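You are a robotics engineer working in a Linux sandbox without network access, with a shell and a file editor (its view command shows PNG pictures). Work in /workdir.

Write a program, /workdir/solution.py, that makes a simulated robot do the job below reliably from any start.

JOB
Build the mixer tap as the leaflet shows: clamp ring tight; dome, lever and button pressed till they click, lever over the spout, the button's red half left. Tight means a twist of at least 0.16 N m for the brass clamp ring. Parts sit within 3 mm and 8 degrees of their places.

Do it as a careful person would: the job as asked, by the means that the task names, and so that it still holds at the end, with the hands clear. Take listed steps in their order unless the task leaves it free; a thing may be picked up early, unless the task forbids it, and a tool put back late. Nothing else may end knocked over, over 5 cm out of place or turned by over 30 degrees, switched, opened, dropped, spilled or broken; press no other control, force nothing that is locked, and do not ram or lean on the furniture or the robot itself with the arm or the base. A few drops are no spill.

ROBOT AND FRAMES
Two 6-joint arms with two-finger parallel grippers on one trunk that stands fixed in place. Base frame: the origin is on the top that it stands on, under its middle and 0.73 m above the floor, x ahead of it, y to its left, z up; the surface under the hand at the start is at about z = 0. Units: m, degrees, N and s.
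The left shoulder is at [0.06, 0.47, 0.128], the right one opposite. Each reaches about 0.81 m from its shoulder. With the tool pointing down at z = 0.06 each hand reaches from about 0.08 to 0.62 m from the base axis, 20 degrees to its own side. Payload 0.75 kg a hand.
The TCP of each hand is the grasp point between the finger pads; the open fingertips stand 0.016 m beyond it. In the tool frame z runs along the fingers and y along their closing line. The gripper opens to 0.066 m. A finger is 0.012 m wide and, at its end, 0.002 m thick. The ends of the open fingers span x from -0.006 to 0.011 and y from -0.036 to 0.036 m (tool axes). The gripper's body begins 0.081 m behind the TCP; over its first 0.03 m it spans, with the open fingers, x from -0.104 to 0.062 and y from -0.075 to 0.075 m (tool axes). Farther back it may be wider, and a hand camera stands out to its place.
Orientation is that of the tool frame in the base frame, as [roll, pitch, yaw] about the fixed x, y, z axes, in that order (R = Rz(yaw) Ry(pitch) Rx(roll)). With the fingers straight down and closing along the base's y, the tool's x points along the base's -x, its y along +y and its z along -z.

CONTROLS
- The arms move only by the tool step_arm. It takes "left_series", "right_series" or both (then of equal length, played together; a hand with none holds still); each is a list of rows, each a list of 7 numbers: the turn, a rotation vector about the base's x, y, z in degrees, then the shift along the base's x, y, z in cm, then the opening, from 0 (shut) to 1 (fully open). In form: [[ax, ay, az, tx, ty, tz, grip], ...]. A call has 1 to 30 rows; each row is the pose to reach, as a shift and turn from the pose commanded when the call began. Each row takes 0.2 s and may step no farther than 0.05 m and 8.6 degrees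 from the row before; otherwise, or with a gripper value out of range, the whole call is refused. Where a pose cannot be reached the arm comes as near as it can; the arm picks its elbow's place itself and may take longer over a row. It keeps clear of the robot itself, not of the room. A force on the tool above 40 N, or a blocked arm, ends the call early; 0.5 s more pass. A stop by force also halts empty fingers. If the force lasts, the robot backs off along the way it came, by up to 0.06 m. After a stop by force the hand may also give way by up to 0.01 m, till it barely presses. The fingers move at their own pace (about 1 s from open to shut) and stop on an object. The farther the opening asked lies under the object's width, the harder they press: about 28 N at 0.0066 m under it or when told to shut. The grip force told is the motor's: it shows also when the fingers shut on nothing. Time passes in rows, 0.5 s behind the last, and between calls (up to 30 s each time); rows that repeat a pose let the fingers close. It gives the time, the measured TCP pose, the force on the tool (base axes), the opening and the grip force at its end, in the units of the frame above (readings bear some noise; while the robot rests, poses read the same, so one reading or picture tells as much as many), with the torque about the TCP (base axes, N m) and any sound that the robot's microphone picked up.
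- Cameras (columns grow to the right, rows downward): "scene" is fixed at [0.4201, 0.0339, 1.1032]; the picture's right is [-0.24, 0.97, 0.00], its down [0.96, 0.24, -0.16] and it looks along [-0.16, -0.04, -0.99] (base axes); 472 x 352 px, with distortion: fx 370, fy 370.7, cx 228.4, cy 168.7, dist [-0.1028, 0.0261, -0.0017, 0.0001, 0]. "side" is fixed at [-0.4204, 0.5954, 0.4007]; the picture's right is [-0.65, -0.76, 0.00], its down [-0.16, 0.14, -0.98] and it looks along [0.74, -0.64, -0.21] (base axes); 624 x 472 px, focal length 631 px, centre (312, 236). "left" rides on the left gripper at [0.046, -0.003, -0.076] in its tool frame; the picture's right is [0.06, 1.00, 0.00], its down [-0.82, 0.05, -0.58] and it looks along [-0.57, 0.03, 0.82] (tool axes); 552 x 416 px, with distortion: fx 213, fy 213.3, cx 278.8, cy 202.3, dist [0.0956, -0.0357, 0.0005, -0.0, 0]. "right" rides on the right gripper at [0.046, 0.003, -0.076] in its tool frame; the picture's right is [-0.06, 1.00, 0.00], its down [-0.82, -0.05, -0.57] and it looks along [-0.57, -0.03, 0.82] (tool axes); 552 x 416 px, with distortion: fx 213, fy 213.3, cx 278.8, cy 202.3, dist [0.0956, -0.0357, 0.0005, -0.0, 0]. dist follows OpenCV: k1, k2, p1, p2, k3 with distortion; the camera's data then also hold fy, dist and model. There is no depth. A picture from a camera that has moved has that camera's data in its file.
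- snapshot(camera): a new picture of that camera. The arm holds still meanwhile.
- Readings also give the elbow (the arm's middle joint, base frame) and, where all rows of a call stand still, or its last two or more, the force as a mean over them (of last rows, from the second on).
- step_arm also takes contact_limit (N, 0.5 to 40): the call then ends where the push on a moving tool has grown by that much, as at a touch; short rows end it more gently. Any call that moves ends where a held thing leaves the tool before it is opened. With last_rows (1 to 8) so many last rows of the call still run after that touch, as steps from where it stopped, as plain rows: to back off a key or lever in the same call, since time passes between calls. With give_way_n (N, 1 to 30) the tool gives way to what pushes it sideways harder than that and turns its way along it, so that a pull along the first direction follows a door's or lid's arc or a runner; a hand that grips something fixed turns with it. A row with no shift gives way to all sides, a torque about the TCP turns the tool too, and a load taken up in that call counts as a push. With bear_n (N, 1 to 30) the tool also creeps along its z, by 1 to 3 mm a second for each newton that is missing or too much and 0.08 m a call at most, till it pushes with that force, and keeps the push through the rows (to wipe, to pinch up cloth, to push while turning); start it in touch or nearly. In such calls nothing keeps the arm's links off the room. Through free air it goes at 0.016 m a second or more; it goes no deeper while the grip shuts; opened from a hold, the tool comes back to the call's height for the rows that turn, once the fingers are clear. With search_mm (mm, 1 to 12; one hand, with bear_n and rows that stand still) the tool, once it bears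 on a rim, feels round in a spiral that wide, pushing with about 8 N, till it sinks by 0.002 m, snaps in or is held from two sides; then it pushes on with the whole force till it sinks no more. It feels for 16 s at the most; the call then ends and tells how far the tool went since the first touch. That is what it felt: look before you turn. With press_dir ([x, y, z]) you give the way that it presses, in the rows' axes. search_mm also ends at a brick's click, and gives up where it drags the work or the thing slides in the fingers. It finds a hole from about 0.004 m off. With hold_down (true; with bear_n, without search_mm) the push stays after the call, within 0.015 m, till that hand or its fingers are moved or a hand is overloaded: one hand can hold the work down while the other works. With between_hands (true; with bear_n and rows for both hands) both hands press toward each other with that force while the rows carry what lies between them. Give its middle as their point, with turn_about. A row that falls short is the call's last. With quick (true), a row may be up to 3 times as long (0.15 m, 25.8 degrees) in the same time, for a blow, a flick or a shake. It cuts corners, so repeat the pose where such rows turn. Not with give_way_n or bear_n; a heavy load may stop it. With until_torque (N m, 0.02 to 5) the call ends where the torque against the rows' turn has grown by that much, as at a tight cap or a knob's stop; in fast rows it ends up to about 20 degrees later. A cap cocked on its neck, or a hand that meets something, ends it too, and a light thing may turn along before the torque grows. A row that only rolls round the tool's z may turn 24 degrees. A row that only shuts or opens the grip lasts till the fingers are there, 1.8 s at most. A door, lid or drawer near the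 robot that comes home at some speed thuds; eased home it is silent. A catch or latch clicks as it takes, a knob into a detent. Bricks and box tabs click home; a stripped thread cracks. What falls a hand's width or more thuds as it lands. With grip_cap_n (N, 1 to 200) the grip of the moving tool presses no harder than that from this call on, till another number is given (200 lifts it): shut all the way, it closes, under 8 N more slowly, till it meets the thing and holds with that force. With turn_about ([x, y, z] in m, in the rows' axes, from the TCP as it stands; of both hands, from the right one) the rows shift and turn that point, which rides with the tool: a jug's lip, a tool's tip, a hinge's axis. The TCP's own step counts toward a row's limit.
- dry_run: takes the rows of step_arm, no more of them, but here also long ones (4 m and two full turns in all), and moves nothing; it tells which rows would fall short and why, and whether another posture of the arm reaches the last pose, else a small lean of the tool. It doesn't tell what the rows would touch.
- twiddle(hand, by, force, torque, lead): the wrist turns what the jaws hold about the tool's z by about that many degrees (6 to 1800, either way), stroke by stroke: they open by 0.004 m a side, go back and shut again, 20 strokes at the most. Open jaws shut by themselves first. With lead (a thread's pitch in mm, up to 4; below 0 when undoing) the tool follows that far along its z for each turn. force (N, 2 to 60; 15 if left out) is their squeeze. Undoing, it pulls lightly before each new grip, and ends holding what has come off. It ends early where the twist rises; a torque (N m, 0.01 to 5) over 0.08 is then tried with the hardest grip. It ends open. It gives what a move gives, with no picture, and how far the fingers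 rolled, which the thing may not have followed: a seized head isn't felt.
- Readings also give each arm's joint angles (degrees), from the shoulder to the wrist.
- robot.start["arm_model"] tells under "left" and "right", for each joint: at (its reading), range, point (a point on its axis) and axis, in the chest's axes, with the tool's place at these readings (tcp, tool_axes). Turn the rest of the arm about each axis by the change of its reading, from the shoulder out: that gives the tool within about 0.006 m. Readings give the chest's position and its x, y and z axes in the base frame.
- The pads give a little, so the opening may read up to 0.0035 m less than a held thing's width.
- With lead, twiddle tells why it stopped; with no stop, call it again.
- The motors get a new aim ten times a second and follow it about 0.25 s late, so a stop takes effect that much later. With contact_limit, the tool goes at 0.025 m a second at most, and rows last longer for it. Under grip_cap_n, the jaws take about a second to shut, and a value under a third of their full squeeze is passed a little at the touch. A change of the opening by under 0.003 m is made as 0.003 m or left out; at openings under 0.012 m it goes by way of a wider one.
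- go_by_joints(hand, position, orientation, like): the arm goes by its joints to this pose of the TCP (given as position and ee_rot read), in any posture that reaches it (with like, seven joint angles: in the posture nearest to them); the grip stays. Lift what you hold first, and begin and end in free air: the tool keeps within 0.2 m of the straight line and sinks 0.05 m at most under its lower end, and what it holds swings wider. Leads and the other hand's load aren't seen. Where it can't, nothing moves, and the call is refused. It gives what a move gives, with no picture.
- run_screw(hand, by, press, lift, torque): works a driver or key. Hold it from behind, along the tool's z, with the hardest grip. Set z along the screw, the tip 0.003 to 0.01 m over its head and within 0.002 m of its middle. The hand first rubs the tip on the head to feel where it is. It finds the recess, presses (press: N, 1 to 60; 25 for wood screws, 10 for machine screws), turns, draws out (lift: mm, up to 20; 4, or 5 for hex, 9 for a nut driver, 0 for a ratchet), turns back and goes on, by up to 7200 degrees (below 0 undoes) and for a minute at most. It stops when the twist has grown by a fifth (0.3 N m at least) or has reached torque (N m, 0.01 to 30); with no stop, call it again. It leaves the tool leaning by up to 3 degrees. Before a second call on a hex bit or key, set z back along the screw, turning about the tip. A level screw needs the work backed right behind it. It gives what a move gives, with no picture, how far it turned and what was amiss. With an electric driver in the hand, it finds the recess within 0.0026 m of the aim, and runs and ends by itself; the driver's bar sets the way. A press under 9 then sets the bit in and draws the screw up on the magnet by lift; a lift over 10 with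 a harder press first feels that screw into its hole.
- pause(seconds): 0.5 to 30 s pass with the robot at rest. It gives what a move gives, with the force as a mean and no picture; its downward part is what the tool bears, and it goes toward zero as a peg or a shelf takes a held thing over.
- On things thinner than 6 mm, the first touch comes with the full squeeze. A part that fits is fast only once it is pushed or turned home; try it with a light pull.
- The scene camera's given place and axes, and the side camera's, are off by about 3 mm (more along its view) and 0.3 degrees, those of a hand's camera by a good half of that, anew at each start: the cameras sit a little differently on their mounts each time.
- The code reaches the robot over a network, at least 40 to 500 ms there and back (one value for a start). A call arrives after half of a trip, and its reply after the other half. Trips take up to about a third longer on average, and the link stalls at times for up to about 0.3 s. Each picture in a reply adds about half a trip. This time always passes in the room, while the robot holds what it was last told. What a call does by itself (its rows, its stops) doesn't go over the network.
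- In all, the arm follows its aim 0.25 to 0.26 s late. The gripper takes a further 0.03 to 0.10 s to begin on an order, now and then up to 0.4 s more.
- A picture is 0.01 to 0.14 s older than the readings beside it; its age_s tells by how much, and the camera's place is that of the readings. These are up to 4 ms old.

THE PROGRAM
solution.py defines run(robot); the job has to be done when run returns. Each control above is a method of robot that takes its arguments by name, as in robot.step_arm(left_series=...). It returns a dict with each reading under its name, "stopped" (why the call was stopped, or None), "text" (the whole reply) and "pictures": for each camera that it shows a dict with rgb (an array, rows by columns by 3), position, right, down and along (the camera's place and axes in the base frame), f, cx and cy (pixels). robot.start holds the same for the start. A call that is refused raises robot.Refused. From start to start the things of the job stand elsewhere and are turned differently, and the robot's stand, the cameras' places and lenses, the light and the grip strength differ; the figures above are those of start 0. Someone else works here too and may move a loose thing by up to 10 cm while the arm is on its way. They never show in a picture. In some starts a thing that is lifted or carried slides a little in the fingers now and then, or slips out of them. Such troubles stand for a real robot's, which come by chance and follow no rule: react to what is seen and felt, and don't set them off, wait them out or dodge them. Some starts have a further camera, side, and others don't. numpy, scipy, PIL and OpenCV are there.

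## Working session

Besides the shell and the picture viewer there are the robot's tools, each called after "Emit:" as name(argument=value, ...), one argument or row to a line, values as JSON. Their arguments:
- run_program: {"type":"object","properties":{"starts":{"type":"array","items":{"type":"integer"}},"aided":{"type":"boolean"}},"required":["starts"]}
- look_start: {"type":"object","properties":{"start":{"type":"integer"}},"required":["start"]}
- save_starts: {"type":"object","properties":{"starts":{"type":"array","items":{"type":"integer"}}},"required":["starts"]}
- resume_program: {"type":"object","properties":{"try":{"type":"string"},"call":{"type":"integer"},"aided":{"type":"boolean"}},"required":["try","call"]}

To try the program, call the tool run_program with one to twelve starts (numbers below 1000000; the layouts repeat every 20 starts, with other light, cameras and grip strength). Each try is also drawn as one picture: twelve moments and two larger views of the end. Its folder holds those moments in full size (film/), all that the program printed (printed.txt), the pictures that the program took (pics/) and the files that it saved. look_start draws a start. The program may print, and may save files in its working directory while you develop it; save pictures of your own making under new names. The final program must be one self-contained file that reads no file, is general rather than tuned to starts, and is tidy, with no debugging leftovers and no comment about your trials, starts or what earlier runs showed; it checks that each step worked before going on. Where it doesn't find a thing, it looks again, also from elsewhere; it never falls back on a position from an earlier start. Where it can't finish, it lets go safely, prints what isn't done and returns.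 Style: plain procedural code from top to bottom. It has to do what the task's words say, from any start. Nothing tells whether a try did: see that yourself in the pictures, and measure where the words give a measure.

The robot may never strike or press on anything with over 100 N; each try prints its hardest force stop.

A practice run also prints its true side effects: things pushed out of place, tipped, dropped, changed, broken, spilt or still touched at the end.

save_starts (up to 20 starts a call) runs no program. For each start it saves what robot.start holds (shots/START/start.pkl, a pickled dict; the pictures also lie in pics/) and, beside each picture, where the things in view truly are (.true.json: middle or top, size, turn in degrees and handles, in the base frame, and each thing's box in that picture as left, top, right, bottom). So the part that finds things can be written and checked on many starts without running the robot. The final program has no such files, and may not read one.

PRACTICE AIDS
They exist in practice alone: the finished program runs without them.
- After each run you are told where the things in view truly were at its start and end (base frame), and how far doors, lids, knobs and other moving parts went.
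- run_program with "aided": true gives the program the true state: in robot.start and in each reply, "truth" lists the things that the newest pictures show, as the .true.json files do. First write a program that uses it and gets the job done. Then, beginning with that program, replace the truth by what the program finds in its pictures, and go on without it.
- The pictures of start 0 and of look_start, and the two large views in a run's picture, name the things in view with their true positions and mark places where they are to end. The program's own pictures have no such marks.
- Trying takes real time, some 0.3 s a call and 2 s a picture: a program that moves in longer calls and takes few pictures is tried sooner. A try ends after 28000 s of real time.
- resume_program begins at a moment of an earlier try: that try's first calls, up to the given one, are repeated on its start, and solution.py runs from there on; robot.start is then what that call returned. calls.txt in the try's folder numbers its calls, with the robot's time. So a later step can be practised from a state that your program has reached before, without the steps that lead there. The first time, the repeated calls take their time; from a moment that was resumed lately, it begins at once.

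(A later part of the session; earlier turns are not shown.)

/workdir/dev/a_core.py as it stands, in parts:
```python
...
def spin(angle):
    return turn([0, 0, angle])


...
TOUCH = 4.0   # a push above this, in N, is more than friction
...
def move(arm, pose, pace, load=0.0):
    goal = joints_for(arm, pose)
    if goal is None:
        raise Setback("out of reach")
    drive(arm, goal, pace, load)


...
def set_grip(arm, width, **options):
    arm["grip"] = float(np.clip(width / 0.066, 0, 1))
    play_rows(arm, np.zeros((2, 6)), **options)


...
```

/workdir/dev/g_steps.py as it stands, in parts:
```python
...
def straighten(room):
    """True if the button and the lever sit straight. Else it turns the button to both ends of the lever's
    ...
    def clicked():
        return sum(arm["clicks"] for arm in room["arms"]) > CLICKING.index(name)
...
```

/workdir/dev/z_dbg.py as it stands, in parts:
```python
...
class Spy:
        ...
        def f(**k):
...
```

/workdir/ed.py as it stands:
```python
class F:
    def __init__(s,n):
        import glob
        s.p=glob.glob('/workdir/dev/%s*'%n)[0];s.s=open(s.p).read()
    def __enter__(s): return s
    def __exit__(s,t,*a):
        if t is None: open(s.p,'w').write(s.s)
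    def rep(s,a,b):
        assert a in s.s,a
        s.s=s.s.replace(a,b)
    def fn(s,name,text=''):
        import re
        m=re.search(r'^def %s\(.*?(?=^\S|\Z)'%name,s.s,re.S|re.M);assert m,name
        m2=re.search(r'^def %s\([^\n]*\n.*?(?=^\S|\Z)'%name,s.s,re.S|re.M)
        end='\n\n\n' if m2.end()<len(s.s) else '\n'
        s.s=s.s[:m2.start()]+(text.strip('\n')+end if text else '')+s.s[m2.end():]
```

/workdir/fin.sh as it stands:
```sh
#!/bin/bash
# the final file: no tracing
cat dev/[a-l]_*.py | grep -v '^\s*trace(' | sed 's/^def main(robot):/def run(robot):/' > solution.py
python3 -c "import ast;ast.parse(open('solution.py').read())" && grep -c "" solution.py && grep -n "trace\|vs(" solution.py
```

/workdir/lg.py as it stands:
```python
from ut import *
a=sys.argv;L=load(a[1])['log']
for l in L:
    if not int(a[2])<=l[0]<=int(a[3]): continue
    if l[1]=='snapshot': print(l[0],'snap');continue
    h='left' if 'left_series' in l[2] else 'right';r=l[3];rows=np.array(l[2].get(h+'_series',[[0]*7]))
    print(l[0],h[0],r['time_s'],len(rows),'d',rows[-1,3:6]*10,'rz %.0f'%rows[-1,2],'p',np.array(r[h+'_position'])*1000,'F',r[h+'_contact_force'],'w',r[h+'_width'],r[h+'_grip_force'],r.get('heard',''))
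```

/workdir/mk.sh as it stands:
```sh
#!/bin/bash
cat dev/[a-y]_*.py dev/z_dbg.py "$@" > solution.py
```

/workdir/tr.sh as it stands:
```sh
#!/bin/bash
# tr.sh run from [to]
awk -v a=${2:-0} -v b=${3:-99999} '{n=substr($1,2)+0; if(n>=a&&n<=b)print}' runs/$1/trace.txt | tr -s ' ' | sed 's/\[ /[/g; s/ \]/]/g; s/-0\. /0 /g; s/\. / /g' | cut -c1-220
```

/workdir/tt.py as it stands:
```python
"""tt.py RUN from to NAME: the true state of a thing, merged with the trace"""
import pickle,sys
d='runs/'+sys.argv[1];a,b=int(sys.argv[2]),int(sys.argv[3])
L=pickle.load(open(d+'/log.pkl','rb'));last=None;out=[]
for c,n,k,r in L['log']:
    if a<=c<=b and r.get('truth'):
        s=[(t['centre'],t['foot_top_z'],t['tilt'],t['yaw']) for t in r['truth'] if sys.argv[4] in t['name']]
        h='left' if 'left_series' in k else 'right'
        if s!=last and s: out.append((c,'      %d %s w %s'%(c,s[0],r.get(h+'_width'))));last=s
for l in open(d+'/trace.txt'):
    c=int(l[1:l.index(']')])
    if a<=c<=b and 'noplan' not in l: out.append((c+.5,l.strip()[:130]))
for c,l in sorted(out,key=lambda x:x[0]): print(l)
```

```bash
cd /workdir && ./tr.sh 046_start277 513 590 | grep -v "\] plan" | cut -c1-120; python3 tt.py 046_start277 500 590 lever | grep -v "^\[" | cut -c1-100; python3 lg.py 046_start277 499 514 | cut -c1-130; cat t29.py; python3 t29.py 046 | cut -c1-250;  python3 t29.py 043 | cut -c1-250
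```

```text
[513] pressed 0.1623 2
[516] on tap 0.779 0.66 [-0.1 -1.3 4.3 0.4 -0.2 -0.] ERR [0.8 -0.4 3.8] yaw 1 | true [-1 -1 159.5] tilt 0
[532] >> step_arm heard: snap
[533] >> step_arm heard: pop
[534] pressed 0.1612 2
[538] on tap 0.851 0.675 [0.2 -0.6 0.7 0.3 0.3 -1.] ERR [0.2 -0.7 0.7] yaw 0 | true [0 0 159.] tilt 0
[561] pressed 0.1603 0
[562] noplan
[564] on tap 0.812 0.856 [0.5 0.7 2.6 -0.2 -0.2 1.] ERR [0.5 -0.3 2.1] yaw 0 | true [0 1 159.5] tilt 0
[585] >> step_arm heard: snap
[586] pressed 0.159 1
[589] turns [0 5.5] ERR [0.4 -1.4 -0.] yaw 0 | true [0 1 159.] tilt 0 ERR [0.5 -0.6 0.5] yaw 0 | true [-0.1 0.7 135.] ti
[589] STEP waste rod
      500 ([0.304, -0.002, 0.15], [0.135, 0.165], 0, -85.0) w 0.005
      504 ([0.303, -0.003, 0.15], [0.135, 0.165], 0, -86.0) w 0.005
      505 ([0.303, -0.003, 0.15], [0.134, 0.166], 1, -86.0) w 0.005
      511 ([0.303, -0.003, 0.15], [0.134, 0.166], 1, -87.0) w 0.005
      512 ([0.303, -0.003, 0.15], [0.135, 0.165], 0, -86.0) w 0.005
      513 ([0.304, -0.003, 0.15], [0.135, 0.165], 0, -86.0) w 0.005
      531 ([0.304, -0.002, 0.15], [0.135, 0.165], 0, -86.0) w 0.0048
      532 ([0.304, -0.003, 0.15], [0.135, 0.165], 0, -86.0) w 0.0048
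      533 ([0.304, -0.002, 0.15], [0.135, 0.165], 0, -87.0) w 0.0048
      534 ([0.304, -0.002, 0.15], [0.135, 0.165], 0, -86.0) w 0.0048
      550 ([0.304, -0.003, 0.15], [0.135, 0.166], 0, -87.0) w 0.0032
      552 ([0.304, -0.003, 0.15], [0.135, 0.165], 0, -87.0) w 0.0032
      553 ([0.304, -0.002, 0.15], [0.135, 0.165], 0, -86.0) w 0.0032
      554 ([0.303, -0.001, 0.15], [0.135, 0.165], 1, -86.0) w 0.0032
      555 ([0.303, -0.001, 0.15], [0.135, 0.166], 1, -86.0) w 0.0032
      556 ([0.303, -0.001, 0.15], [0.134, 0.166], 1, -85.0) w 0.0032
      560 ([0.304, -0.002, 0.15], [0.135, 0.165], 0, -85.0) w 0.0032
      580 ([0.304, -0.002, 0.15], [0.135, 0.166], 0, -85.0) w 0.0032
      581 ([0.303, -0.001, 0.15], [0.135, 0.166], 1, -85.0) w 0.0032
      582 ([0.303, -0.002, 0.15], [0.135, 0.166], 1, -85.0) w 0.0032
      583 ([0.303, -0.001, 0.15], [0.134, 0.166], 1, -85.0) w 0.0032
      586 ([0.304, -0.002, 0.15], [0.135, 0.166], 1, -85.0) w 0.0032
      587 ([0.304, -0.002, 0.15], [0.135, 0.165], 0, -85.0) w 0.0032
499 r 736.2 2 d [ 0.1  0.2 -2. ] rz 0 p [341.9   1.8 191.1] F [-1.2, -1.8, 0.7] w 0.005 0.0 
500 r 737.3 2 d [ 0.2  0.3 -2.8] rz -0 p [342.2   2.2 190.9] F [-2.5, -4.6, 2.0] w 0.005 0.1 
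501 r 738.4 2 d [ 0.1  0.2 -2.1] rz 0 p [342.2   2.2 190.6] F [-0.8, -2.3, 3.8] w 0.005 0.0 
502 r 739.4 2 d [ 0.1  0.2 -2. ] rz 0 p [343.2   3.5 189.8] F [-2.5, -4.5, 3.9] w 0.005 0.0 
503 r 740.5 2 d [ 0.2  0.3 -3.1] rz 0 p [343.5   3.9 189.6] F [-0.8, -0.8, 8.9] w 0.005 0.0 
504 r 743.2 10 d [ -4.7 -10.2 -14.9] rz -0 p [341.5   0.1 189.4] F [4.0, 8.2, 19.2] w 0.005 0.1 snap, pop
505 r 744.5 3 d [-0.  -1.2 -5.1] rz 0 p [341.2  -0.4 189.3] F [3.5, 7.0, 19.4] w 0.005 0.2 
506 r 745.8 3 d [ 0.  -1.  -5.3] rz 0 p [341.2  -0.5 189.2] F [5.1, 9.4, 22.2] w 0.005 0.0 
507 r 747.1 3 d [-0.1 -1.1 -5.3] rz 0 p [341.2  -0.6 189.3] F [3.1, 7.4, 24.3] w 0.005 0.1 
508 r 748.4 3 d [-0.2 -1.2 -5. ] rz 0 p [341.1  -0.7 189.3] F [3.0, 7.1, 25.3] w 0.005 0.1 
509 r 749.6 3 d [-0.2 -1.3 -5.1] rz 0 p [341.   -0.6 189.2] F [4.2, 9.7, 28.3] w 0.005 0.1 
510 r 751.0 3 d [-0.2 -1.5 -5.1] rz 0 p [340.9  -0.8 189.3] F [3.4, 8.8, 29.5] w 0.005 0.0 
511 r 752.3 3 d [-0.3 -1.5 -4.9] rz 0 p [340.9  -0.8 189.3] F [6.0, 12.1, 36.5] w 0.005 0.0 
512 r 753.6 3 d [ 2.3 15.8 61.2] rz 0 p [340.9  -0.2 189.2] F [2.4, 3.6, 6.2] w 0.005 0.1 
513 r 754.8 3 d [ 1.   2.6 11.1] rz -0 p [340.8   1.1 192.5] F [0.1, -0.4, -0.2] w 0.005 0.0 
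514 r 755.9 2 d [ 1.9 -0.8 16.8] rz -0 p [342.    0.5 217.3] F [-3.1, -3.8, -2.9] w 0.005 0.1 
from ut import *
import pickle
for d in sorted(glob.glob('runs/%s_*'%sys.argv[1])):
    L=pickle.load(open(d+'/log.pkl','rb'))
    if 'waste rod' not in L['rooms']: continue
    c0=L['rooms']['waste rod'][0]; out=[]
    for c,n,k,r in L['log']:
        if c>c0 and r.get('truth'):
            t={x['name']:x for x in r['truth']}
            b=t.get('hot and cold button'); l=t.get('tap lever')
            if b and l:
                s=(b['foot_top_z'],b['tilt'],l['foot_top_z'],l['tilt'])
                if not out or out[-1]!=s: out.append(s)
    print(d[5:],*out, [r['heard'] for c,n,k,r in L['log'] if r.get('heard')])
046_start269 ([0.159, 0.173], 0, [0.135, 0.165], 0) ['snap', 'snap', 'snap']
046_start275 ([0.159, 0.173], 0, [0.135, 0.165], 0) ['snap', 'snap', 'snap, pop', 'snap']
046_start276 ([0.159, 0.173], 0, [0.135, 0.165], 0) ([0.159, 0.174], 0, [0.135, 0.165], 0) ([0.16, 0.174], 0, [0.135, 0.166], 0) ([0.159, 0.174], 0, [0.135, 0.165], 0) ([0.16, 0.174], 0, [0.135, 0.166], 1) ([0.159, 0.173], 0, [0.135, 0.165], 0) ['sna
046_start277 ([0.159, 0.173], 0, [0.135, 0.165], 0) ['snap', 'snap', 'snap', 'pop', 'snap, pop', 'snap', 'pop', 'snap']
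046_start278 ([0.159, 0.173], 0, [0.135, 0.165], 0) ['snap', 'snap', 'snap']
046_start279 ([0.159, 0.173], 0, [0.135, 0.165], 0) ['snap', 'snap', 'snap']
046_start280 ([0.159, 0.173], 0, [0.135, 0.165], 0) ['snap', 'snap', 'pop', 'snap', 'pop, snap', 'snap']
046_start281 ([0.159, 0.173], 0, [0.135, 0.165], 0) ['snap', 'snap', 'pop, snap', 'snap']
046_start282 ([0.159, 0.173], 0, [0.135, 0.165], 0) ['snap', 'snap', 'snap']
046_start283 ([0.159, 0.173], 0, [0.135, 0.165], 0) ['snap', 'snap', 'snap']
046_start284 ([0.159, 0.173], 0, [0.135, 0.165], 0) ['snap', 'snap', 'snap']
046_start285 ([0.159, 0.173], 0, [0.135, 0.165], 0) ['snap', 'snap', 'snap']
043_start263 ([0.159, 0.173], 0, [0.135, 0.165], 0) ['snap', 'snap', 'snap']
043_start264 ([0.159, 0.173], 0, [0.135, 0.165], 0) ['snap', 'snap', 'snap']
043_start265 ([0.159, 0.173], 0, [0.135, 0.165], 0) ['snap', 'snap', 'pop', 'snap', 'snap']
043_start266 ([0.159, 0.173], 0, [0.135, 0.165], 0) ['snap', 'snap', 'snap']
043_start267 ([0.159, 0.173], 0, [0.135, 0.165], 0) ['snap', 'snap', 'pop', 'snap', 'snap']
043_start268 ([0.159, 0.173], 0, [0.135, 0.165], 0) ['snap', 'snap', 'snap']
043_start269 ([0.159, 0.173], 0, [0.135, 0.165], 0) ['snap', 'snap', 'pop', 'snap, snap']
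043_start270 ([0.159, 0.173], 0, [0.135, 0.165], 0) ['thud', 'snap', 'snap', 'snap']
043_start271 ([0.159, 0.173], 0, [0.135, 0.165], 0) ['snap', 'snap', 'snap']
043_start272 ([0.159, 0.173], 0, [0.135, 0.165], 0) ['snap', 'snap', 'snap']
043_start273 ([0.159, 0.173], 0, [0.135, 0.165], 0) ['snap', 'snap', 'thud', 'snap']
043_start274 ([0.159, 0.173], 0, [0.135, 0.165], 0) ['snap', 'snap', 'pop', 'snap', 'snap']
```

```bash
cd /workdir && cat > /tmp/e5.py <<'EOF'
from ed import F
with F('g_') as f:
    f.rep('''        move(arm, axis @ spin(yaw) @ grip, 0.005)
    set_grip(arm, opening)
''', '''        move(arm, axis @ spin(yaw) @ grip, 0.005, TOUCH)   # bearing down a little keeps it in its catch
    set_grip(arm, opening)
''')
    f.rep('''min(4.5 + room["times"]["button", "turned"] / 2, 7)''', '''min(5 + room["times"]["button", "turned"] / 3, 7)''')
    f.rep('''any(straighten(room) for _ in range(3)) and clicked()''', '''any(clicked() and straighten(room) for _ in range(3))''')
EOF
PYTHONPATH=. python3 /tmp/e5.py; python3 tt.py 046_start269 104 185 cartridge | grep -v "\] plan\|\] sight" | cut -c1-140 | head -50; python3 lg.py 046_start269 108 123 | cut -c1-130;  ./tr.sh 046_start285 100 226 | grep -v "\] plan\|\] sight" | cut -c1-140; python3 lg.py 046_start285 160 166 | cut -c1-130
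```

```text
      104 ([0.238, 0.0, 0.149], [0.117, 0.181], 2, -90.0) w 0.0079
      106 ([0.238, 0.0, 0.148], [0.116, 0.18], 2, -90.0) w 0.0079
      108 ([0.238, 0.0, 0.146], [0.115, 0.178], 2, -90.0) w 0.0079
      109 ([0.237, 0.0, 0.138], [0.106, 0.169], 1, -90.0) w 0.0079
      110 ([0.237, 0.0, 0.132], [0.1, 0.163], 1, -90.0) w 0.0079
      111 ([0.237, 0.0, 0.127], [0.095, 0.158], 1, -90.0) w 0.0079
      112 ([0.237, 0.0, 0.121], [0.09, 0.153], 1, -90.0) w 0.0079
      113 ([0.237, 0.0, 0.121], [0.09, 0.152], 1, -90.0) w 0.0079
      114 ([0.237, 0.0, 0.121], [0.09, 0.152], 0, -90.0) w 0.0079
[120]    >> step_arm  stopped in row 3 (left hand): the force on the tool passed its limit at 41 N (the readings are from after th
[120] SETBACK cartridge stopped in row 3 (left hand): the force on the tool passed its limit at 41 N (the readings are from after 
      122 ([0.236, 0.001, 0.162], [0.131, 0.193], 0, -90.0) w 0.0079
      123 ([0.313, 0.233, 0.16], [0.128, 0.191], 1, -61.0) w 0.0079
      124 ([0.312, 0.235, 0.056], [0.025, 0.087], 0, -61.0) w 0.0079
      125 ([0.31, 0.232, 0.037], [0.005, 0.069], 2, -62.0) w 0.0079
      126 ([0.311, 0.232, 0.035], [0.004, 0.067], 2, -62.0) w 0.0079
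      127 ([0.31, 0.232, 0.032], [0.0, 0.064], 3, -62.0) w 0.0079
      129 ([0.311, 0.233, 0.032], [-0.001, 0.064], 4, -62.0) w 0.0196
      130 ([0.31, 0.234, 0.031], [0.0, 0.062], 0, -61.0) w 0.0199
[132] inspect cartridge 0: 1.63 ERR [ 0.8 -1.4  0.1] yaw 58 | true [ 73.7 233.3   0. ] tilt 0
[134] lug 0.7 0.0536 ERR [ 1.6 -2.9  0.1] yaw 3 | true [ 73.7 233.3   0. ] tilt 0
      143 ([0.309, 0.234, 0.031], [0.0, 0.062], 0, -57.0) w 0.0079
      144 ([0.31, 0.234, 0.076], [0.045, 0.108], 1, -58.0) w 0.0079
      145 ([0.31, 0.234, 0.077], [0.045, 0.108], 1, -57.0) w None
[145] held 0.741 [-0.4  0.5  1.2  0.7  0.3  0. ] ERR [ 0.7 -0.5  1.3] yaw -1 | true [ 73.7 233.2  45.5] tilt 1
      146 ([0.236, 0.0, 0.172], [0.14, 0.203], 1, -90.0) w 0.0079
      147 ([0.236, -0.001, 0.172], [0.14, 0.203], 1, -90.0) w None
[147] held 0.817 [-0.3  0.7  1.   0.6  0.2 -0. ] ERR [-0.5  0.1  0.1] yaw -0 | true [ -0.5  -1.  140.5] tilt 1
      148 ([0.238, 0.0, 0.156], [0.124, 0.187], 1, -89.0) w 0.0079
[149] held 0.836 [-0.3  0.7  1.   0.7  0.3 -0. ] ERR [-0.6 -0.1 -0.1] yaw -1 | true [  1.5  -0.  124.5] tilt 1
      150 ([0.235, 0.0, 0.156], [0.124, 0.187], 1, -90.0) w 0.0079
      151 ([0.236, 0.0, 0.154], [0.122, 0.185], 1, -90.0) w 0.0079
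      153 ([0.236, 0.0, 0.153], [0.122, 0.185], 1, -90.0) w 0.0079
      155 ([0.237, -0.001, 0.153], [0.122, 0.184], 1, -90.0) w 0.0079
      157 ([0.236, 0.0, 0.153], [0.122, 0.185], 1, -90.0) w 0.0079
      158 ([0.236, 0.0, 0.153], [0.121, 0.184], 1, -90.0) w 0.0079
      159 ([0.236, 0.0, 0.152], [0.12, 0.183], 1, -89.0) w 0.0079
      160 ([0.235, 0.0, 0.148], [0.116, 0.18], 2, -89.0) w 0.0079
      161 ([0.235, -0.001, 0.147], [0.115, 0.178], 2, -89.0) w 0.0079
      162 ([0.235, 0.0, 0.144], [0.112, 0.176], 2, -89.0) w 0.0079
      163 ([0.237, 0.0, 0.138], [0.106, 0.169], 1, -90.0) w 0.0079
      164 ([0.237, 0.0, 0.136], [0.105, 0.167], 0, -90.0) w 0.0079
      165 ([0.236, 0.0, 0.13], [0.099, 0.161], 0, -90.0) w 0.0079
      166 ([0.236, 0.0, 0.127], [0.096, 0.158], 0, -90.0) w 0.0079
      167 ([0.236, 0.0, 0.124], [0.093, 0.155], 0, -90.0) w 0.0079
      168 ([0.236, 0.0, 0.122], [0.09, 0.153], 0, -90.0) w 0.0079
      169 ([0.236, 0.0, 0.121], [0.09, 0.152], 0, -90.0) w 0.0079
[178] held 0.706 [ 0.3  1.1  2.9  0.9 -0.1 -0. ] ERR [ 0.5  0.5 -0.4] yaw 0 | true [-0.5 -0.  90. ] tilt 0
[178] dip 0.0895 1.5
[179] sunk 0.0895
108 l 164.4 2 d [ 0.1 -0.2 -2.1] rz -0 p [235.1  -9.1 173.3] F [-0.8, 2.4, 5.8] w 0.0079 33.1 
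109 l 166.6 7 d [ -3.8   3.6 -11.2] rz -0 p [234.3  -8.6 165. ] F [2.2, -4.8, 13.2] w 0.0079 32.6 
110 l 168.2 5 d [-0.2  0.2 -8.4] rz -0 p [234.4  -8.  158.6] F [3.0, -4.6, 15.2] w 0.0079 33.2 
111 l 169.6 4 d [-0.2 -0.1 -6.4] rz -0 p [234.2  -8.3 153.6] F [1.2, -4.1, 15.5] w 0.0079 33.0 
112 l 170.8 3 d [-0.1  0.1 -5. ] rz -0 p [234.1  -7.8 148.2] F [0.8, -3.6, 16.0] w 0.0079 33.2 
113 l 172.0 3 d [-0.  -0.2 -5.4] rz -0 p [234.1  -7.5 148.1] F [0.1, 0.5, 18.4] w 0.0079 33.1 
114 l 173.2 3 d [-0.6  0.3 -4.2] rz 0 p [233.9  -7.5 148.1] F [1.3, 2.0, 19.5] w 0.0079 32.7 
115 l 174.4 3 d [-0.4  0.4 -4.1] rz 0 p [233.8  -7.5 148. ] F [0.6, 0.0, 26.0] w 0.0079 32.8 
116 l 175.6 3 d [-0.4  0.5 -4.2] rz 0 p [233.8  -7.3 147.5] F [-0.3, 3.6, 22.9] w 0.0079 33.1 
117 l 176.8 3 d [-0.5  0.5 -4.6] rz 0 p [233.9  -7.3 147.5] F [-0.8, 5.7, 26.1] w 0.0079 33.3 
118 l 178.1 3 d [-0.6  0.5 -4.1] rz 0 p [234.1  -7.3 145.5] F [0.4, 5.2, 25.5] w 0.008 33.2 
119 l 178.8 1 d [-0.1 -0.1 -0.9] rz -0 p [234.1  -7.3 145.5] F [0.4, 2.0, 27.7] w 0.0079 32.9 
120 l 180.2 3 d [-0.7  0.7 -4.1] rz 0 p [233.8  -7.5 145.5] F [1.2, -1.8, -0.6] w 0.0079 33.1 
121 l 181.4 3 d [0. 0. 0.] rz 0 p [233.8  -7.5 145.5] F [0.5, -0.1, 0.2] w 0.0079 33.1 
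122 l 182.8 4 d [ 0.1 -0.3 38.6] rz 0 p [233.4  -7.6 186.3] F [-1.9, 5.8, -2.7] w 0.0079 33.3 
123 l 186.1 13 d [ 79.3 236.8   0.2] rz 28 p [313.5 226.  187.1] F [2.8, -1.9, -0.3] w 0.0079 33.3 
[112] held 0.688 [-0.7 -4 3.9 -3.1 0.6 -0.1] ERR [0.2 -0.7 1.4] yaw 0 | true [-0.5 2 101.5] tilt 4
[112] dip 0.1031 3.5
[113] sunk 0.1032
[117] on tap 0.867 0.725 [0.4 0.1 11.4 -2.1 0.1 5.3] ERR [1 -0.8 -0.1] yaw 6 | true [-0.5 2 101.5] tilt 5
[137] pressed 0.0982 0
[140] on tap 0.94 0.393 [-1.5 1.6 1.9 -0.1 -0.4 1.] ERR [-0.2 -1.4 -6.6] yaw 3 | true [-1.5 3.1 98.5] tilt 7
[140] on tap 0.909 0.701 [0.2 -0.6 11.7 -6.4 -2.4 -1.9] ERR [0.5 -0.2 3.] yaw 0 | true [-1.5 3.1 98.5] tilt 7
[165] >> step_arm stopped in row 3 (left hand): the force on the tool passed its limit at 43 N (the readings are from after the stop); the c
[165] SETBACK cartridge stopped in row 3 (left hand): the force on the tool passed its limit at 43 N (the readings are from after the stop);
[170] on tap 0.902 0.399 [0 0.9 -1.7 0.4 0.6 1.4] ERR [2.9 -3.4 -10.7] yaw 3 | true [-2.5 4.1 99.] tilt 11
[170] on tap 0.9 0.725 [0.3 -1.3 11.3 -9.3 -4.7 0.1] ERR [0.3 -0.3 1.8] yaw 3 | true [-2.5 4.1 99.] tilt 11
[183] held 0.739 [-0.1 -0.3 1.1 -0.1 0.3 -0.] ERR [0.7 -0.4 1.6] yaw 1 | true [-3.5 3.9 120.5] tilt 11
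[185] held 0.739 [-0.1 -0.5 1.2 -0.2 0.3 -0.] ERR [0.5 -1.1 1.9] yaw 1 | true [-1.5 1 141.5] tilt 2
[191] held 0.754 [-0.2 -0.4 1.1 0 0.2 -0.] ERR [0 -1.2 2.] yaw -0 | true [0.5 0 123.5] tilt 1
[221] held 0.574 [-0.8 -1.2 1 -0.9 0.6 -0.] ERR [0.6 -0.4 -0.2] yaw -0 | true [-0.5 1 91.] tilt 3
[221] dip 0.0909 1.8
[222] sunk 0.0909
[226] on tap 0.81 0.753 [0.4 0 0.5 -1.5 -0.1 -2.1] ERR [0.9 -0.2 -0.5] yaw -1 | true [-0.5 1 91.] tilt 3
[226] STEP clamp ring
160 l 242.1 3 d [-0.6  1.5 -5.2] rz -0 p [337.8   4.6 167.6] F [4.6, -10.2, 21.3] w 0.0023 0.5 
161 l 243.4 3 d [-0.6  1.4 -5.2] rz -0 p [337.6   4.4 167.7] F [7.3, -11.7, 25.0] w 0.0023 1.3 
162 l 244.7 3 d [-0.6  1.6 -4.9] rz -0 p [337.5   4.6 167.5] F [5.7, -11.7, 27.2] w 0.0023 1.5 
163 l 246.0 3 d [-0.6  1.6 -5.2] rz -0 p [337.3   4.8 167.4] F [5.6, -11.2, 28.4] w 0.0023 1.4 
164 l 247.3 3 d [-0.6  1.6 -5. ] rz -0 p [337.2   5.3 167.1] F [7.4, -12.8, 32.4] w 0.0023 1.1 
165 l 249.0 3 d [-0.6  1.5 -5.2] rz -0 p [337.2   4.6 167.5] F [1.8, -3.6, 5.6] w 0.0025 1.9 
166 l 250.3 3 d [0. 0. 0.] rz 0 p [337.7   3.6 168.1] F [3.1, -6.1, 4.5] w 0.0023 1.0 
```

```bash
cd /workdir && ./fin.sh; awk 'length>120' solution.py; python3 lint.py | tail -3; ./mk.sh
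```

```text
1973
once new_arm; once hand_view; once board_outline; once warmth; once camera_at_tap; once sight_fingers; once visible_edges; once edge_strength; once forearm_balls; once tints; once stencil; once find_tap; once on_even_ground; once lug_signs; once survey; once note_neighbours; once inspect; once in_stand; once leads; once find_lug; once perches; once sight_in_tube; once sight_on_tap; once line_up; once put_on; once easiest_way; once set_upright; once bring; once straighten; once screw_down; once is_placed; once advance; once fit; once withdraw; unused def run

keys never read set()
```

Emit:
run_program(
  starts=[277,283,286,287,288,289,290,291,292,293,294,295],
  aided=true,
)

```text
start 277: the program ran to its end; ended at 855 s after 582 calls; force stops 1, the hardest at 41 N; side effects: none; picture: runs/047_start277/film.png
truly, at the start (base frame, m): rubber foot seal middle [0.314, 0.337, 0.004], turned 150.0 degrees; tap cartridge middle [0.434, 0.266, 0.031], turned 114.0 degrees; red limiter ring middle [0.175, 0.103, 0.005], turned 27.0 degrees; pop-up waste rod middle [0.415, -0.2, 0.049], turned -90.0 degrees; brass clamp ring middle [0.475, 0.047, 0.01], turned 155.0 degrees; chrome dome middle [0.219, -0.243, 0.018], turned -15.0 degrees; tap lever middle [0.433, -0.32, 0.015], turned 135.0 degrees; hot and cold button middle [0.45, -0.142, 0.007], turned 60.0 degrees; mixer tap leaflet middle [0.642, 0.005, 0.133], turned -89.0 degrees
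truly, at the end (base frame, m): rubber foot seal middle [0.335, 0.0, 0.086], turned -91.0 degrees; tap cartridge middle [0.336, 0.0, 0.121], turned -94.0 degrees; red limiter ring middle [0.335, -0.001, 0.138], turned -124.0 degrees; pop-up waste rod middle [0.385, 0.0, 0.063], turned -83.0 degrees; brass clamp ring middle [0.335, 0.0, 0.116], turned 94.0 degrees; chrome dome middle [0.335, 0.0, 0.118], turned -180.0 degrees; tap lever middle [0.304, 0.0, 0.15], turned -90.0 degrees; hot and cold button middle [0.335, 0.0, 0.166], turned -93.0 degrees
cartridge: stopped in row 3 (left hand): the force on the tool passed its limit at 41 N (the readings are from after the stop); the commanded pose is now the measured one
The tap is built.

start 283: the program ran to its end; ended at 840 s after 543 calls; force stops 0; side effects: none; picture: runs/047_start283/film.png
truly, at the start (base frame, m): rubber foot seal middle [0.048, 0.216, 0.004], turned -167.0 degrees; tap cartridge middle [0.269, 0.312, 0.031], turned 130.0 degrees; red limiter ring middle [0.154, 0.335, 0.005], turned -111.0 degrees; pop-up waste rod middle [0.265, -0.15, 0.049], turned -90.0 degrees; brass clamp ring middle [0.249, 0.219, 0.01], turned -85.0 degrees; chrome dome middle [0.036, -0.102, 0.018], turned 96.0 degrees; tap lever middle [0.266, -0.228, 0.015], turned 109.0 degrees; hot and cold button middle [0.309, -0.075, 0.007], turned 85.0 degrees; mixer tap leaflet middle [0.451, 0.125, 0.133], turned -88.0 degrees
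truly, at the end (base frame, m): rubber foot seal middle [0.186, 0.05, 0.086], turned -152.0 degrees; tap cartridge middle [0.187, 0.05, 0.121], turned -89.0 degrees; red limiter ring middle [0.186, 0.05, 0.138], turned -33.0 degrees; pop-up waste rod middle [0.235, 0.05, 0.063], turned 142.0 degrees; brass clamp ring middle [0.185, 0.05, 0.116], turned -174.0 degrees; chrome dome middle [0.185, 0.05, 0.118], turned 7.0 degrees; tap lever middle [0.154, 0.049, 0.15], turned -88.0 degrees; hot and cold button middle [0.185, 0.05, 0.166], turned -90.0 degrees; mixer tap leaflet middle [0.451, 0.125, 0.133], turned -88.0 degrees
The tap is built.

start 286: the program ran to its end; ended at 769 s after 539 calls; force stops 0; side effects: none; picture: runs/047_start286/film.png
truly, at the start (base frame, m): rubber foot seal middle [0.238, 0.424, 0.004], turned 43.0 degrees; tap cartridge middle [0.252, 0.278, 0.031], turned 7.0 degrees; red limiter ring middle [0.23, 0.216, 0.005], turned 20.0 degrees; pop-up waste rod middle [0.265, -0.15, 0.049], turned -90.0 degrees; brass clamp ring middle [0.316, 0.007, 0.01], turned -116.0 degrees; chrome dome middle [-0.082, -0.077, 0.018], turned 41.0 degrees; tap lever middle [0.204, -0.343, 0.015], turned 42.0 degrees; hot and cold button middle [0.072, -0.226, 0.007], turned -122.0 degrees; mixer tap leaflet middle [0.481, 0.087, 0.133], turned -90.0 degrees
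truly, at the end (base frame, m): rubber foot seal middle [0.185, 0.05, 0.086], turned -16.0 degrees; tap cartridge middle [0.186, 0.051, 0.121], turned -91.0 degrees; red limiter ring middle [0.185, 0.051, 0.138], turned -9.0 degrees; pop-up waste rod middle [0.235, 0.05, 0.063], turned 169.0 degrees; brass clamp ring middle [0.185, 0.05, 0.116], turned -163.0 degrees; chrome dome middle [0.185, 0.05, 0.118], turned 71.0 degrees; tap lever middle [0.154, 0.052, 0.15], turned -92.0 degrees; hot and cold button middle [0.185, 0.051, 0.166], turned -89.0 degrees; mixer tap leaflet middle [0.481, 0.087, 0.133], turned -90.0 degrees
The tap is built.

start 287: the program ran to its end; ended at 1051 s after 721 calls; force stops 0; side effects: none; picture: runs/047_start287/film.png
truly, at the start (base frame, m): rubber foot seal middle [0.443, 0.031, 0.004], turned 41.0 degrees; tap cartridge middle [0.252, 0.215, 0.031], turned 28.0 degrees; red limiter ring middle [0.332, 0.338, 0.005], turned 52.0 degrees; pop-up waste rod middle [0.415, -0.2, 0.049], turned -90.0 degrees; brass clamp ring middle [0.45, 0.175, 0.01], turned -26.0 degrees; chrome dome middle [0.218, -0.15, 0.018], turned 63.0 degrees; tap lever middle [0.209, -0.415, 0.015], turned -151.0 degrees; hot and cold button middle [0.479, -0.132, 0.007], turned -134.0 degrees; mixer tap leaflet middle [0.647, -0.081, 0.133], turned -91.0 degrees
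truly, at the end (base frame, m): rubber foot seal middle [0.335, 0.0, 0.086], turned -21.0 degrees; tap cartridge middle [0.336, 0.0, 0.121], turned -91.0 degrees; red limiter ring middle [0.335, -0.001, 0.138], turned 153.0 degrees; pop-up waste rod middle [0.385, 0.0, 0.063], turned -85.0 degrees; brass clamp ring middle [0.335, 0.0, 0.116], turned -104.0 degrees; chrome dome middle [0.335, 0.0, 0.118], turned -113.0 degrees; tap lever middle [0.303, 0.001, 0.15], turned -91.0 degrees; hot and cold button middle [0.334, 0.0, 0.166], turned -93.0 degrees
limiter ring: stopped in row 3 (left hand): the held thing left the tool; the commanded pose is now the measured one
limiter ring: stopped in row 6 (left hand): the held thing left the tool; the commanded pose is now the measured one
button: stopped in row 6 (right hand): the held thing left the tool; the commanded pose is now the measured one
button: stopped in row 5 (right hand): the held thing left the tool; the commanded pose is now the measured one
The tap is built.

start 288: the program ran to its end; ended at 760 s after 574 calls; force stops 0; side effects: none; picture: runs/047_start288/film.png
truly, at the start (base frame, m): rubber foot seal middle [0.295, 0.281, 0.004], turned 111.0 degrees; tap cartridge middle [0.453, 0.263, 0.031], turned -80.0 degrees; red limiter ring middle [0.045, 0.224, 0.005], turned -145.0 degrees; pop-up waste rod middle [0.415, -0.1, 0.049], turned -90.0 degrees; brass clamp ring middle [0.383, 0.277, 0.01], turned 3.0 degrees; chrome dome middle [0.128, -0.033, 0.018], turned 70.0 degrees; tap lever middle [0.265, -0.251, 0.015], turned -33.0 degrees; hot and cold button middle [0.307, -0.112, 0.007], turned 126.0 degrees
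truly, at the end (base frame, m): rubber foot seal middle [0.335, 0.1, 0.086], turned 80.0 degrees; tap cartridge middle [0.336, 0.1, 0.121], turned -90.0 degrees; red limiter ring middle [0.335, 0.099, 0.138], turned -129.0 degrees; pop-up waste rod middle [0.385, 0.1, 0.063], turned 177.0 degrees; brass clamp ring middle [0.335, 0.1, 0.116], turned 3.0 degrees; chrome dome middle [0.335, 0.1, 0.118], turned 67.0 degrees; tap lever middle [0.304, 0.099, 0.15], turned -89.0 degrees; hot and cold button middle [0.335, 0.1, 0.166], turned -88.0 degrees
The tap is built.

start 289: the program ran to its end; ended at 686 s after 503 calls; force stops 0; side effects: none; picture: runs/047_start289/film.png
truly, at the start (base frame, m): rubber foot seal middle [0.38, 0.049, 0.004], turned 6.0 degrees; tap cartridge middle [0.296, 0.155, 0.031], turned -58.0 degrees; red limiter ring middle [0.092, 0.015, 0.005], turned -124.0 degrees; pop-up waste rod middle [0.315, -0.2, 0.049], turned -90.0 degrees; brass clamp ring middle [0.217, 0.18, 0.01], turned -146.0 degrees; chrome dome middle [0.071, -0.24, 0.018], turned -163.0 degrees; tap lever middle [0.415, -0.225, 0.015], turned 54.0 degrees; hot and cold button middle [0.361, -0.041, 0.007], turned 104.0 degrees; mixer tap leaflet middle [0.539, 0.075, 0.133], turned -86.0 degrees
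truly, at the end (base frame, m): rubber foot seal middle [0.235, 0.0, 0.086], turned 16.0 degrees; tap cartridge middle [0.237, 0.0, 0.121], turned -93.0 degrees; red limiter ring middle [0.235, 0.0, 0.138], turned 70.0 degrees; pop-up waste rod middle [0.285, 0.0, 0.063], turned -130.0 degrees; brass clamp ring middle [0.235, 0.0, 0.116], turned -71.0 degrees; chrome dome middle [0.235, 0.0, 0.118], turned 61.0 degrees; tap lever middle [0.204, 0.001, 0.15], turned -90.0 degrees; hot and cold button middle [0.235, 0.001, 0.166], turned -92.0 degrees; mixer tap leaflet middle [0.539, 0.075, 0.133], turned -86.0 degrees
foot seal: it is not in the fingers
The tap is built.

start 290: the program ran to its end; ended at 944 s after 642 calls; force stops 1, the hardest at 40 N; side effects: none; picture: runs/047_start290/film.png
truly, at the start (base frame, m): rubber foot seal middle [0.148, 0.315, 0.004], turned -132.0 degrees; tap cartridge middle [0.126, 0.175, 0.031], turned -129.0 degrees; red limiter ring middle [0.32, 0.217, 0.005], turned -135.0 degrees; pop-up waste rod middle [0.265, -0.25, 0.049], turned -90.0 degrees; brass clamp ring middle [0.311, 0.094, 0.01], turned 142.0 degrees; chrome dome middle [-0.119, -0.193, 0.018], turned 33.0 degrees; tap lever middle [0.219, -0.413, 0.015], turned -22.0 degrees; mixer tap leaflet middle [0.481, -0.02, 0.133], turned -94.0 degrees
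truly, at the end (base frame, m): rubber foot seal middle [0.185, -0.049, 0.086], turned -29.0 degrees; tap cartridge middle [0.186, -0.05, 0.121], turned -93.0 degrees; red limiter ring middle [0.185, -0.05, 0.138], turned 46.0 degrees; pop-up waste rod middle [0.235, -0.05, 0.063], turned -142.0 degrees; brass clamp ring middle [0.185, -0.05, 0.116], turned -125.0 degrees; chrome dome middle [0.185, -0.05, 0.118], turned 1.0 degrees; tap lever middle [0.154, -0.051, 0.15], turned -88.0 degrees; hot and cold button middle [0.185, -0.05, 0.166], turned -91.0 degrees
cartridge: stopped in row 7 (left hand): the force on the tool passed its limit at 40 N (the readings are from after the stop); the commanded pose is now the measured one
clamp ring: it has moved
The tap is built.

start 291: the program ran to its end; ended at 777 s after 522 calls; force stops 0; side effects: none; picture: runs/047_start291/film.png
truly, at the start (base frame, m): rubber foot seal middle [0.301, 0.142, 0.004], turned -101.0 degrees; tap cartridge middle [0.223, 0.31, 0.031], turned -111.0 degrees; red limiter ring middle [0.171, 0.204, 0.005], turned 175.0 degrees; pop-up waste rod middle [0.265, -0.15, 0.049], turned -90.0 degrees; brass clamp ring middle [0.146, 0.348, 0.01], turned -113.0 degrees; chrome dome middle [-0.069, -0.101, 0.018], turned -88.0 degrees; tap lever middle [0.185, -0.248, 0.015], turned 127.0 degrees; hot and cold button middle [0.239, -0.06, 0.007], turned -156.0 degrees; mixer tap leaflet middle [0.434, 0.054, 0.133], turned -90.0 degrees
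truly, at the end (base frame, m): rubber foot seal middle [0.185, 0.05, 0.086], turned 4.0 degrees; tap cartridge middle [0.187, 0.05, 0.121], turned -91.0 degrees; red limiter ring middle [0.185, 0.049, 0.138], turned -157.0 degrees; pop-up waste rod middle [0.235, 0.05, 0.063], turned 173.0 degrees; brass clamp ring middle [0.185, 0.05, 0.116], turned -149.0 degrees; chrome dome middle [0.185, 0.05, 0.118], turned -44.0 degrees; tap lever middle [0.154, 0.05, 0.15], turned -91.0 degrees; hot and cold button middle [0.185, 0.05, 0.166], turned -93.0 degrees; mixer tap leaflet middle [0.434, 0.054, 0.133], turned -90.0 degrees
limiter ring: it has moved
The tap is built.

start 292: the program ran to its end; ended at 876 s after 508 calls; force stops 0; side effects: none; picture: runs/047_start292/film.png
truly, at the start (base frame, m): rubber foot seal middle [0.14, 0.31, 0.004], turned -37.0 degrees; tap cartridge middle [0.103, 0.171, 0.031], turned 163.0 degrees; red limiter ring middle [0.339, -0.05, 0.005], turned -127.0 degrees; pop-up waste rod middle [0.315, -0.2, 0.049], turned -90.0 degrees; brass clamp ring middle [0.215, 0.228, 0.01], turned 176.0 degrees; chrome dome middle [0.048, -0.184, 0.018], turned 79.0 degrees; tap lever middle [0.221, -0.41, 0.015], turned 19.0 degrees; hot and cold button middle [0.316, -0.23, 0.007], turned 8.0 degrees; mixer tap leaflet middle [0.519, 0.045, 0.133], turned -89.0 degrees
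truly, at the end (base frame, m): rubber foot seal middle [0.234, 0.001, 0.086], turned -126.0 degrees; tap cartridge middle [0.236, 0.0, 0.121], turned -89.0 degrees; red limiter ring middle [0.235, -0.001, 0.138], turned -125.0 degrees; pop-up waste rod middle [0.285, 0.0, 0.063], turned -139.0 degrees; brass clamp ring middle [0.235, 0.0, 0.116], turned 60.0 degrees; chrome dome middle [0.235, 0.0, 0.118], turned -57.0 degrees; tap lever middle [0.204, -0.002, 0.15], turned -86.0 degrees; hot and cold button middle [0.235, 0.0, 0.166], turned -92.0 degrees
cartridge: it has moved
lever: stopped in row 4 (right hand): the held thing left the tool; the commanded pose is now the measured one
The tap is built.

start 293: the program ran to its end; ended at 674 s after 488 calls; force stops 0; side effects: none; picture: runs/047_start293/film.png
truly, at the start (base frame, m): rubber foot seal middle [0.374, 0.375, 0.004], turned 131.0 degrees; tap cartridge middle [0.519, 0.362, 0.031], turned 46.0 degrees; red limiter ring middle [0.171, 0.11, 0.005], turned -132.0 degrees; pop-up waste rod middle [0.465, -0.15, 0.049], turned -90.0 degrees; brass clamp ring middle [0.351, 0.229, 0.01], turned 93.0 degrees; chrome dome middle [0.227, -0.046, 0.018], turned 13.0 degrees; tap lever middle [0.467, -0.293, 0.015], turned -76.0 degrees; hot and cold button middle [0.508, 0.012, 0.007], turned -163.0 degrees; mixer tap leaflet middle [0.691, -0.066, 0.133], turned -88.0 degrees
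truly, at the end (base frame, m): rubber foot seal middle [0.385, 0.05, 0.086], turned -4.0 degrees; tap cartridge middle [0.386, 0.05, 0.121], turned -95.0 degrees; red limiter ring middle [0.384, 0.05, 0.138], turned 123.0 degrees; pop-up waste rod middle [0.435, 0.05, 0.063], turned -75.0 degrees; brass clamp ring middle [0.385, 0.05, 0.116], turned -140.0 degrees; chrome dome middle [0.385, 0.05, 0.118], turned -18.0 degrees; tap lever middle [0.354, 0.051, 0.15], turned -92.0 degrees; hot and cold button middle [0.385, 0.051, 0.166], turned -88.0 degrees
The tap is built.

start 294: the program ran to its end; ended at 793 s after 563 calls; force stops 0; side effects: none; picture: runs/047_start294/film.png
truly, at the start (base frame, m): rubber foot seal middle [0.498, -0.075, 0.004], turned 147.0 degrees; tap cartridge middle [0.242, 0.243, 0.031], turned 107.0 degrees; red limiter ring middle [0.172, -0.024, 0.005], turned -90.0 degrees; pop-up waste rod middle [0.465, -0.25, 0.049], turned -90.0 degrees; brass clamp ring middle [0.395, 0.358, 0.01], turned -75.0 degrees; chrome dome middle [0.22, -0.257, 0.018], turned 171.0 degrees; tap lever middle [0.396, -0.327, 0.015], turned 101.0 degrees; hot and cold button middle [0.318, -0.192, 0.007], turned 139.0 degrees; mixer tap leaflet middle [0.664, -0.014, 0.133], turned -93.0 degrees
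truly, at the end (base frame, m): rubber foot seal middle [0.385, -0.05, 0.086], turned -169.0 degrees; tap cartridge middle [0.386, -0.05, 0.121], turned -93.0 degrees; red limiter ring middle [0.384, -0.05, 0.138], turned -163.0 degrees; pop-up waste rod middle [0.435, -0.049, 0.063], turned -100.0 degrees; brass clamp ring middle [0.385, -0.05, 0.116], turned 45.0 degrees; chrome dome middle [0.385, -0.05, 0.118], turned 6.0 degrees; tap lever middle [0.354, -0.051, 0.15], turned -88.0 degrees; hot and cold button middle [0.385, -0.05, 0.166], turned -88.0 degrees
The tap is built.

start 295: the program ran to its end; ended at 846 s after 543 calls; force stops 0; side effects: none; picture: runs/047_start295/film.png
truly, at the start (base frame, m): rubber foot seal middle [0.128, 0.239, 0.004], turned 116.0 degrees; tap cartridge middle [0.048, 0.079, 0.031], turned -130.0 degrees; red limiter ring middle [0.137, 0.146, 0.005], turned 43.0 degrees; pop-up waste rod middle [0.365, -0.1, 0.049], turned -90.0 degrees; brass clamp ring middle [0.33, 0.295, 0.01], turned -44.0 degrees; chrome dome middle [0.187, -0.116, 0.018], turned -126.0 degrees; tap lever middle [0.295, -0.28, 0.015], turned -11.0 degrees; hot and cold button middle [0.332, -0.048, 0.007], turned 146.0 degrees; mixer tap leaflet middle [0.588, 0.137, 0.133], turned -91.0 degrees
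truly, at the end (base frame, m): rubber foot seal middle [0.285, 0.1, 0.086], turned 94.0 degrees; tap cartridge middle [0.286, 0.101, 0.121], turned -90.0 degrees; red limiter ring middle [0.284, 0.1, 0.138], turned 124.0 degrees; pop-up waste rod middle [0.335, 0.1, 0.063], turned 153.0 degrees; brass clamp ring middle [0.285, 0.1, 0.116], turned -108.0 degrees; chrome dome middle [0.285, 0.1, 0.118], turned 81.0 degrees; tap lever middle [0.253, 0.1, 0.15], turned -89.0 degrees; hot and cold button middle [0.284, 0.101, 0.166], turned -90.0 degrees; mixer tap leaflet middle [0.588, 0.137, 0.133], turned -91.0 degrees
foot seal: it has moved
The tap is built.
```

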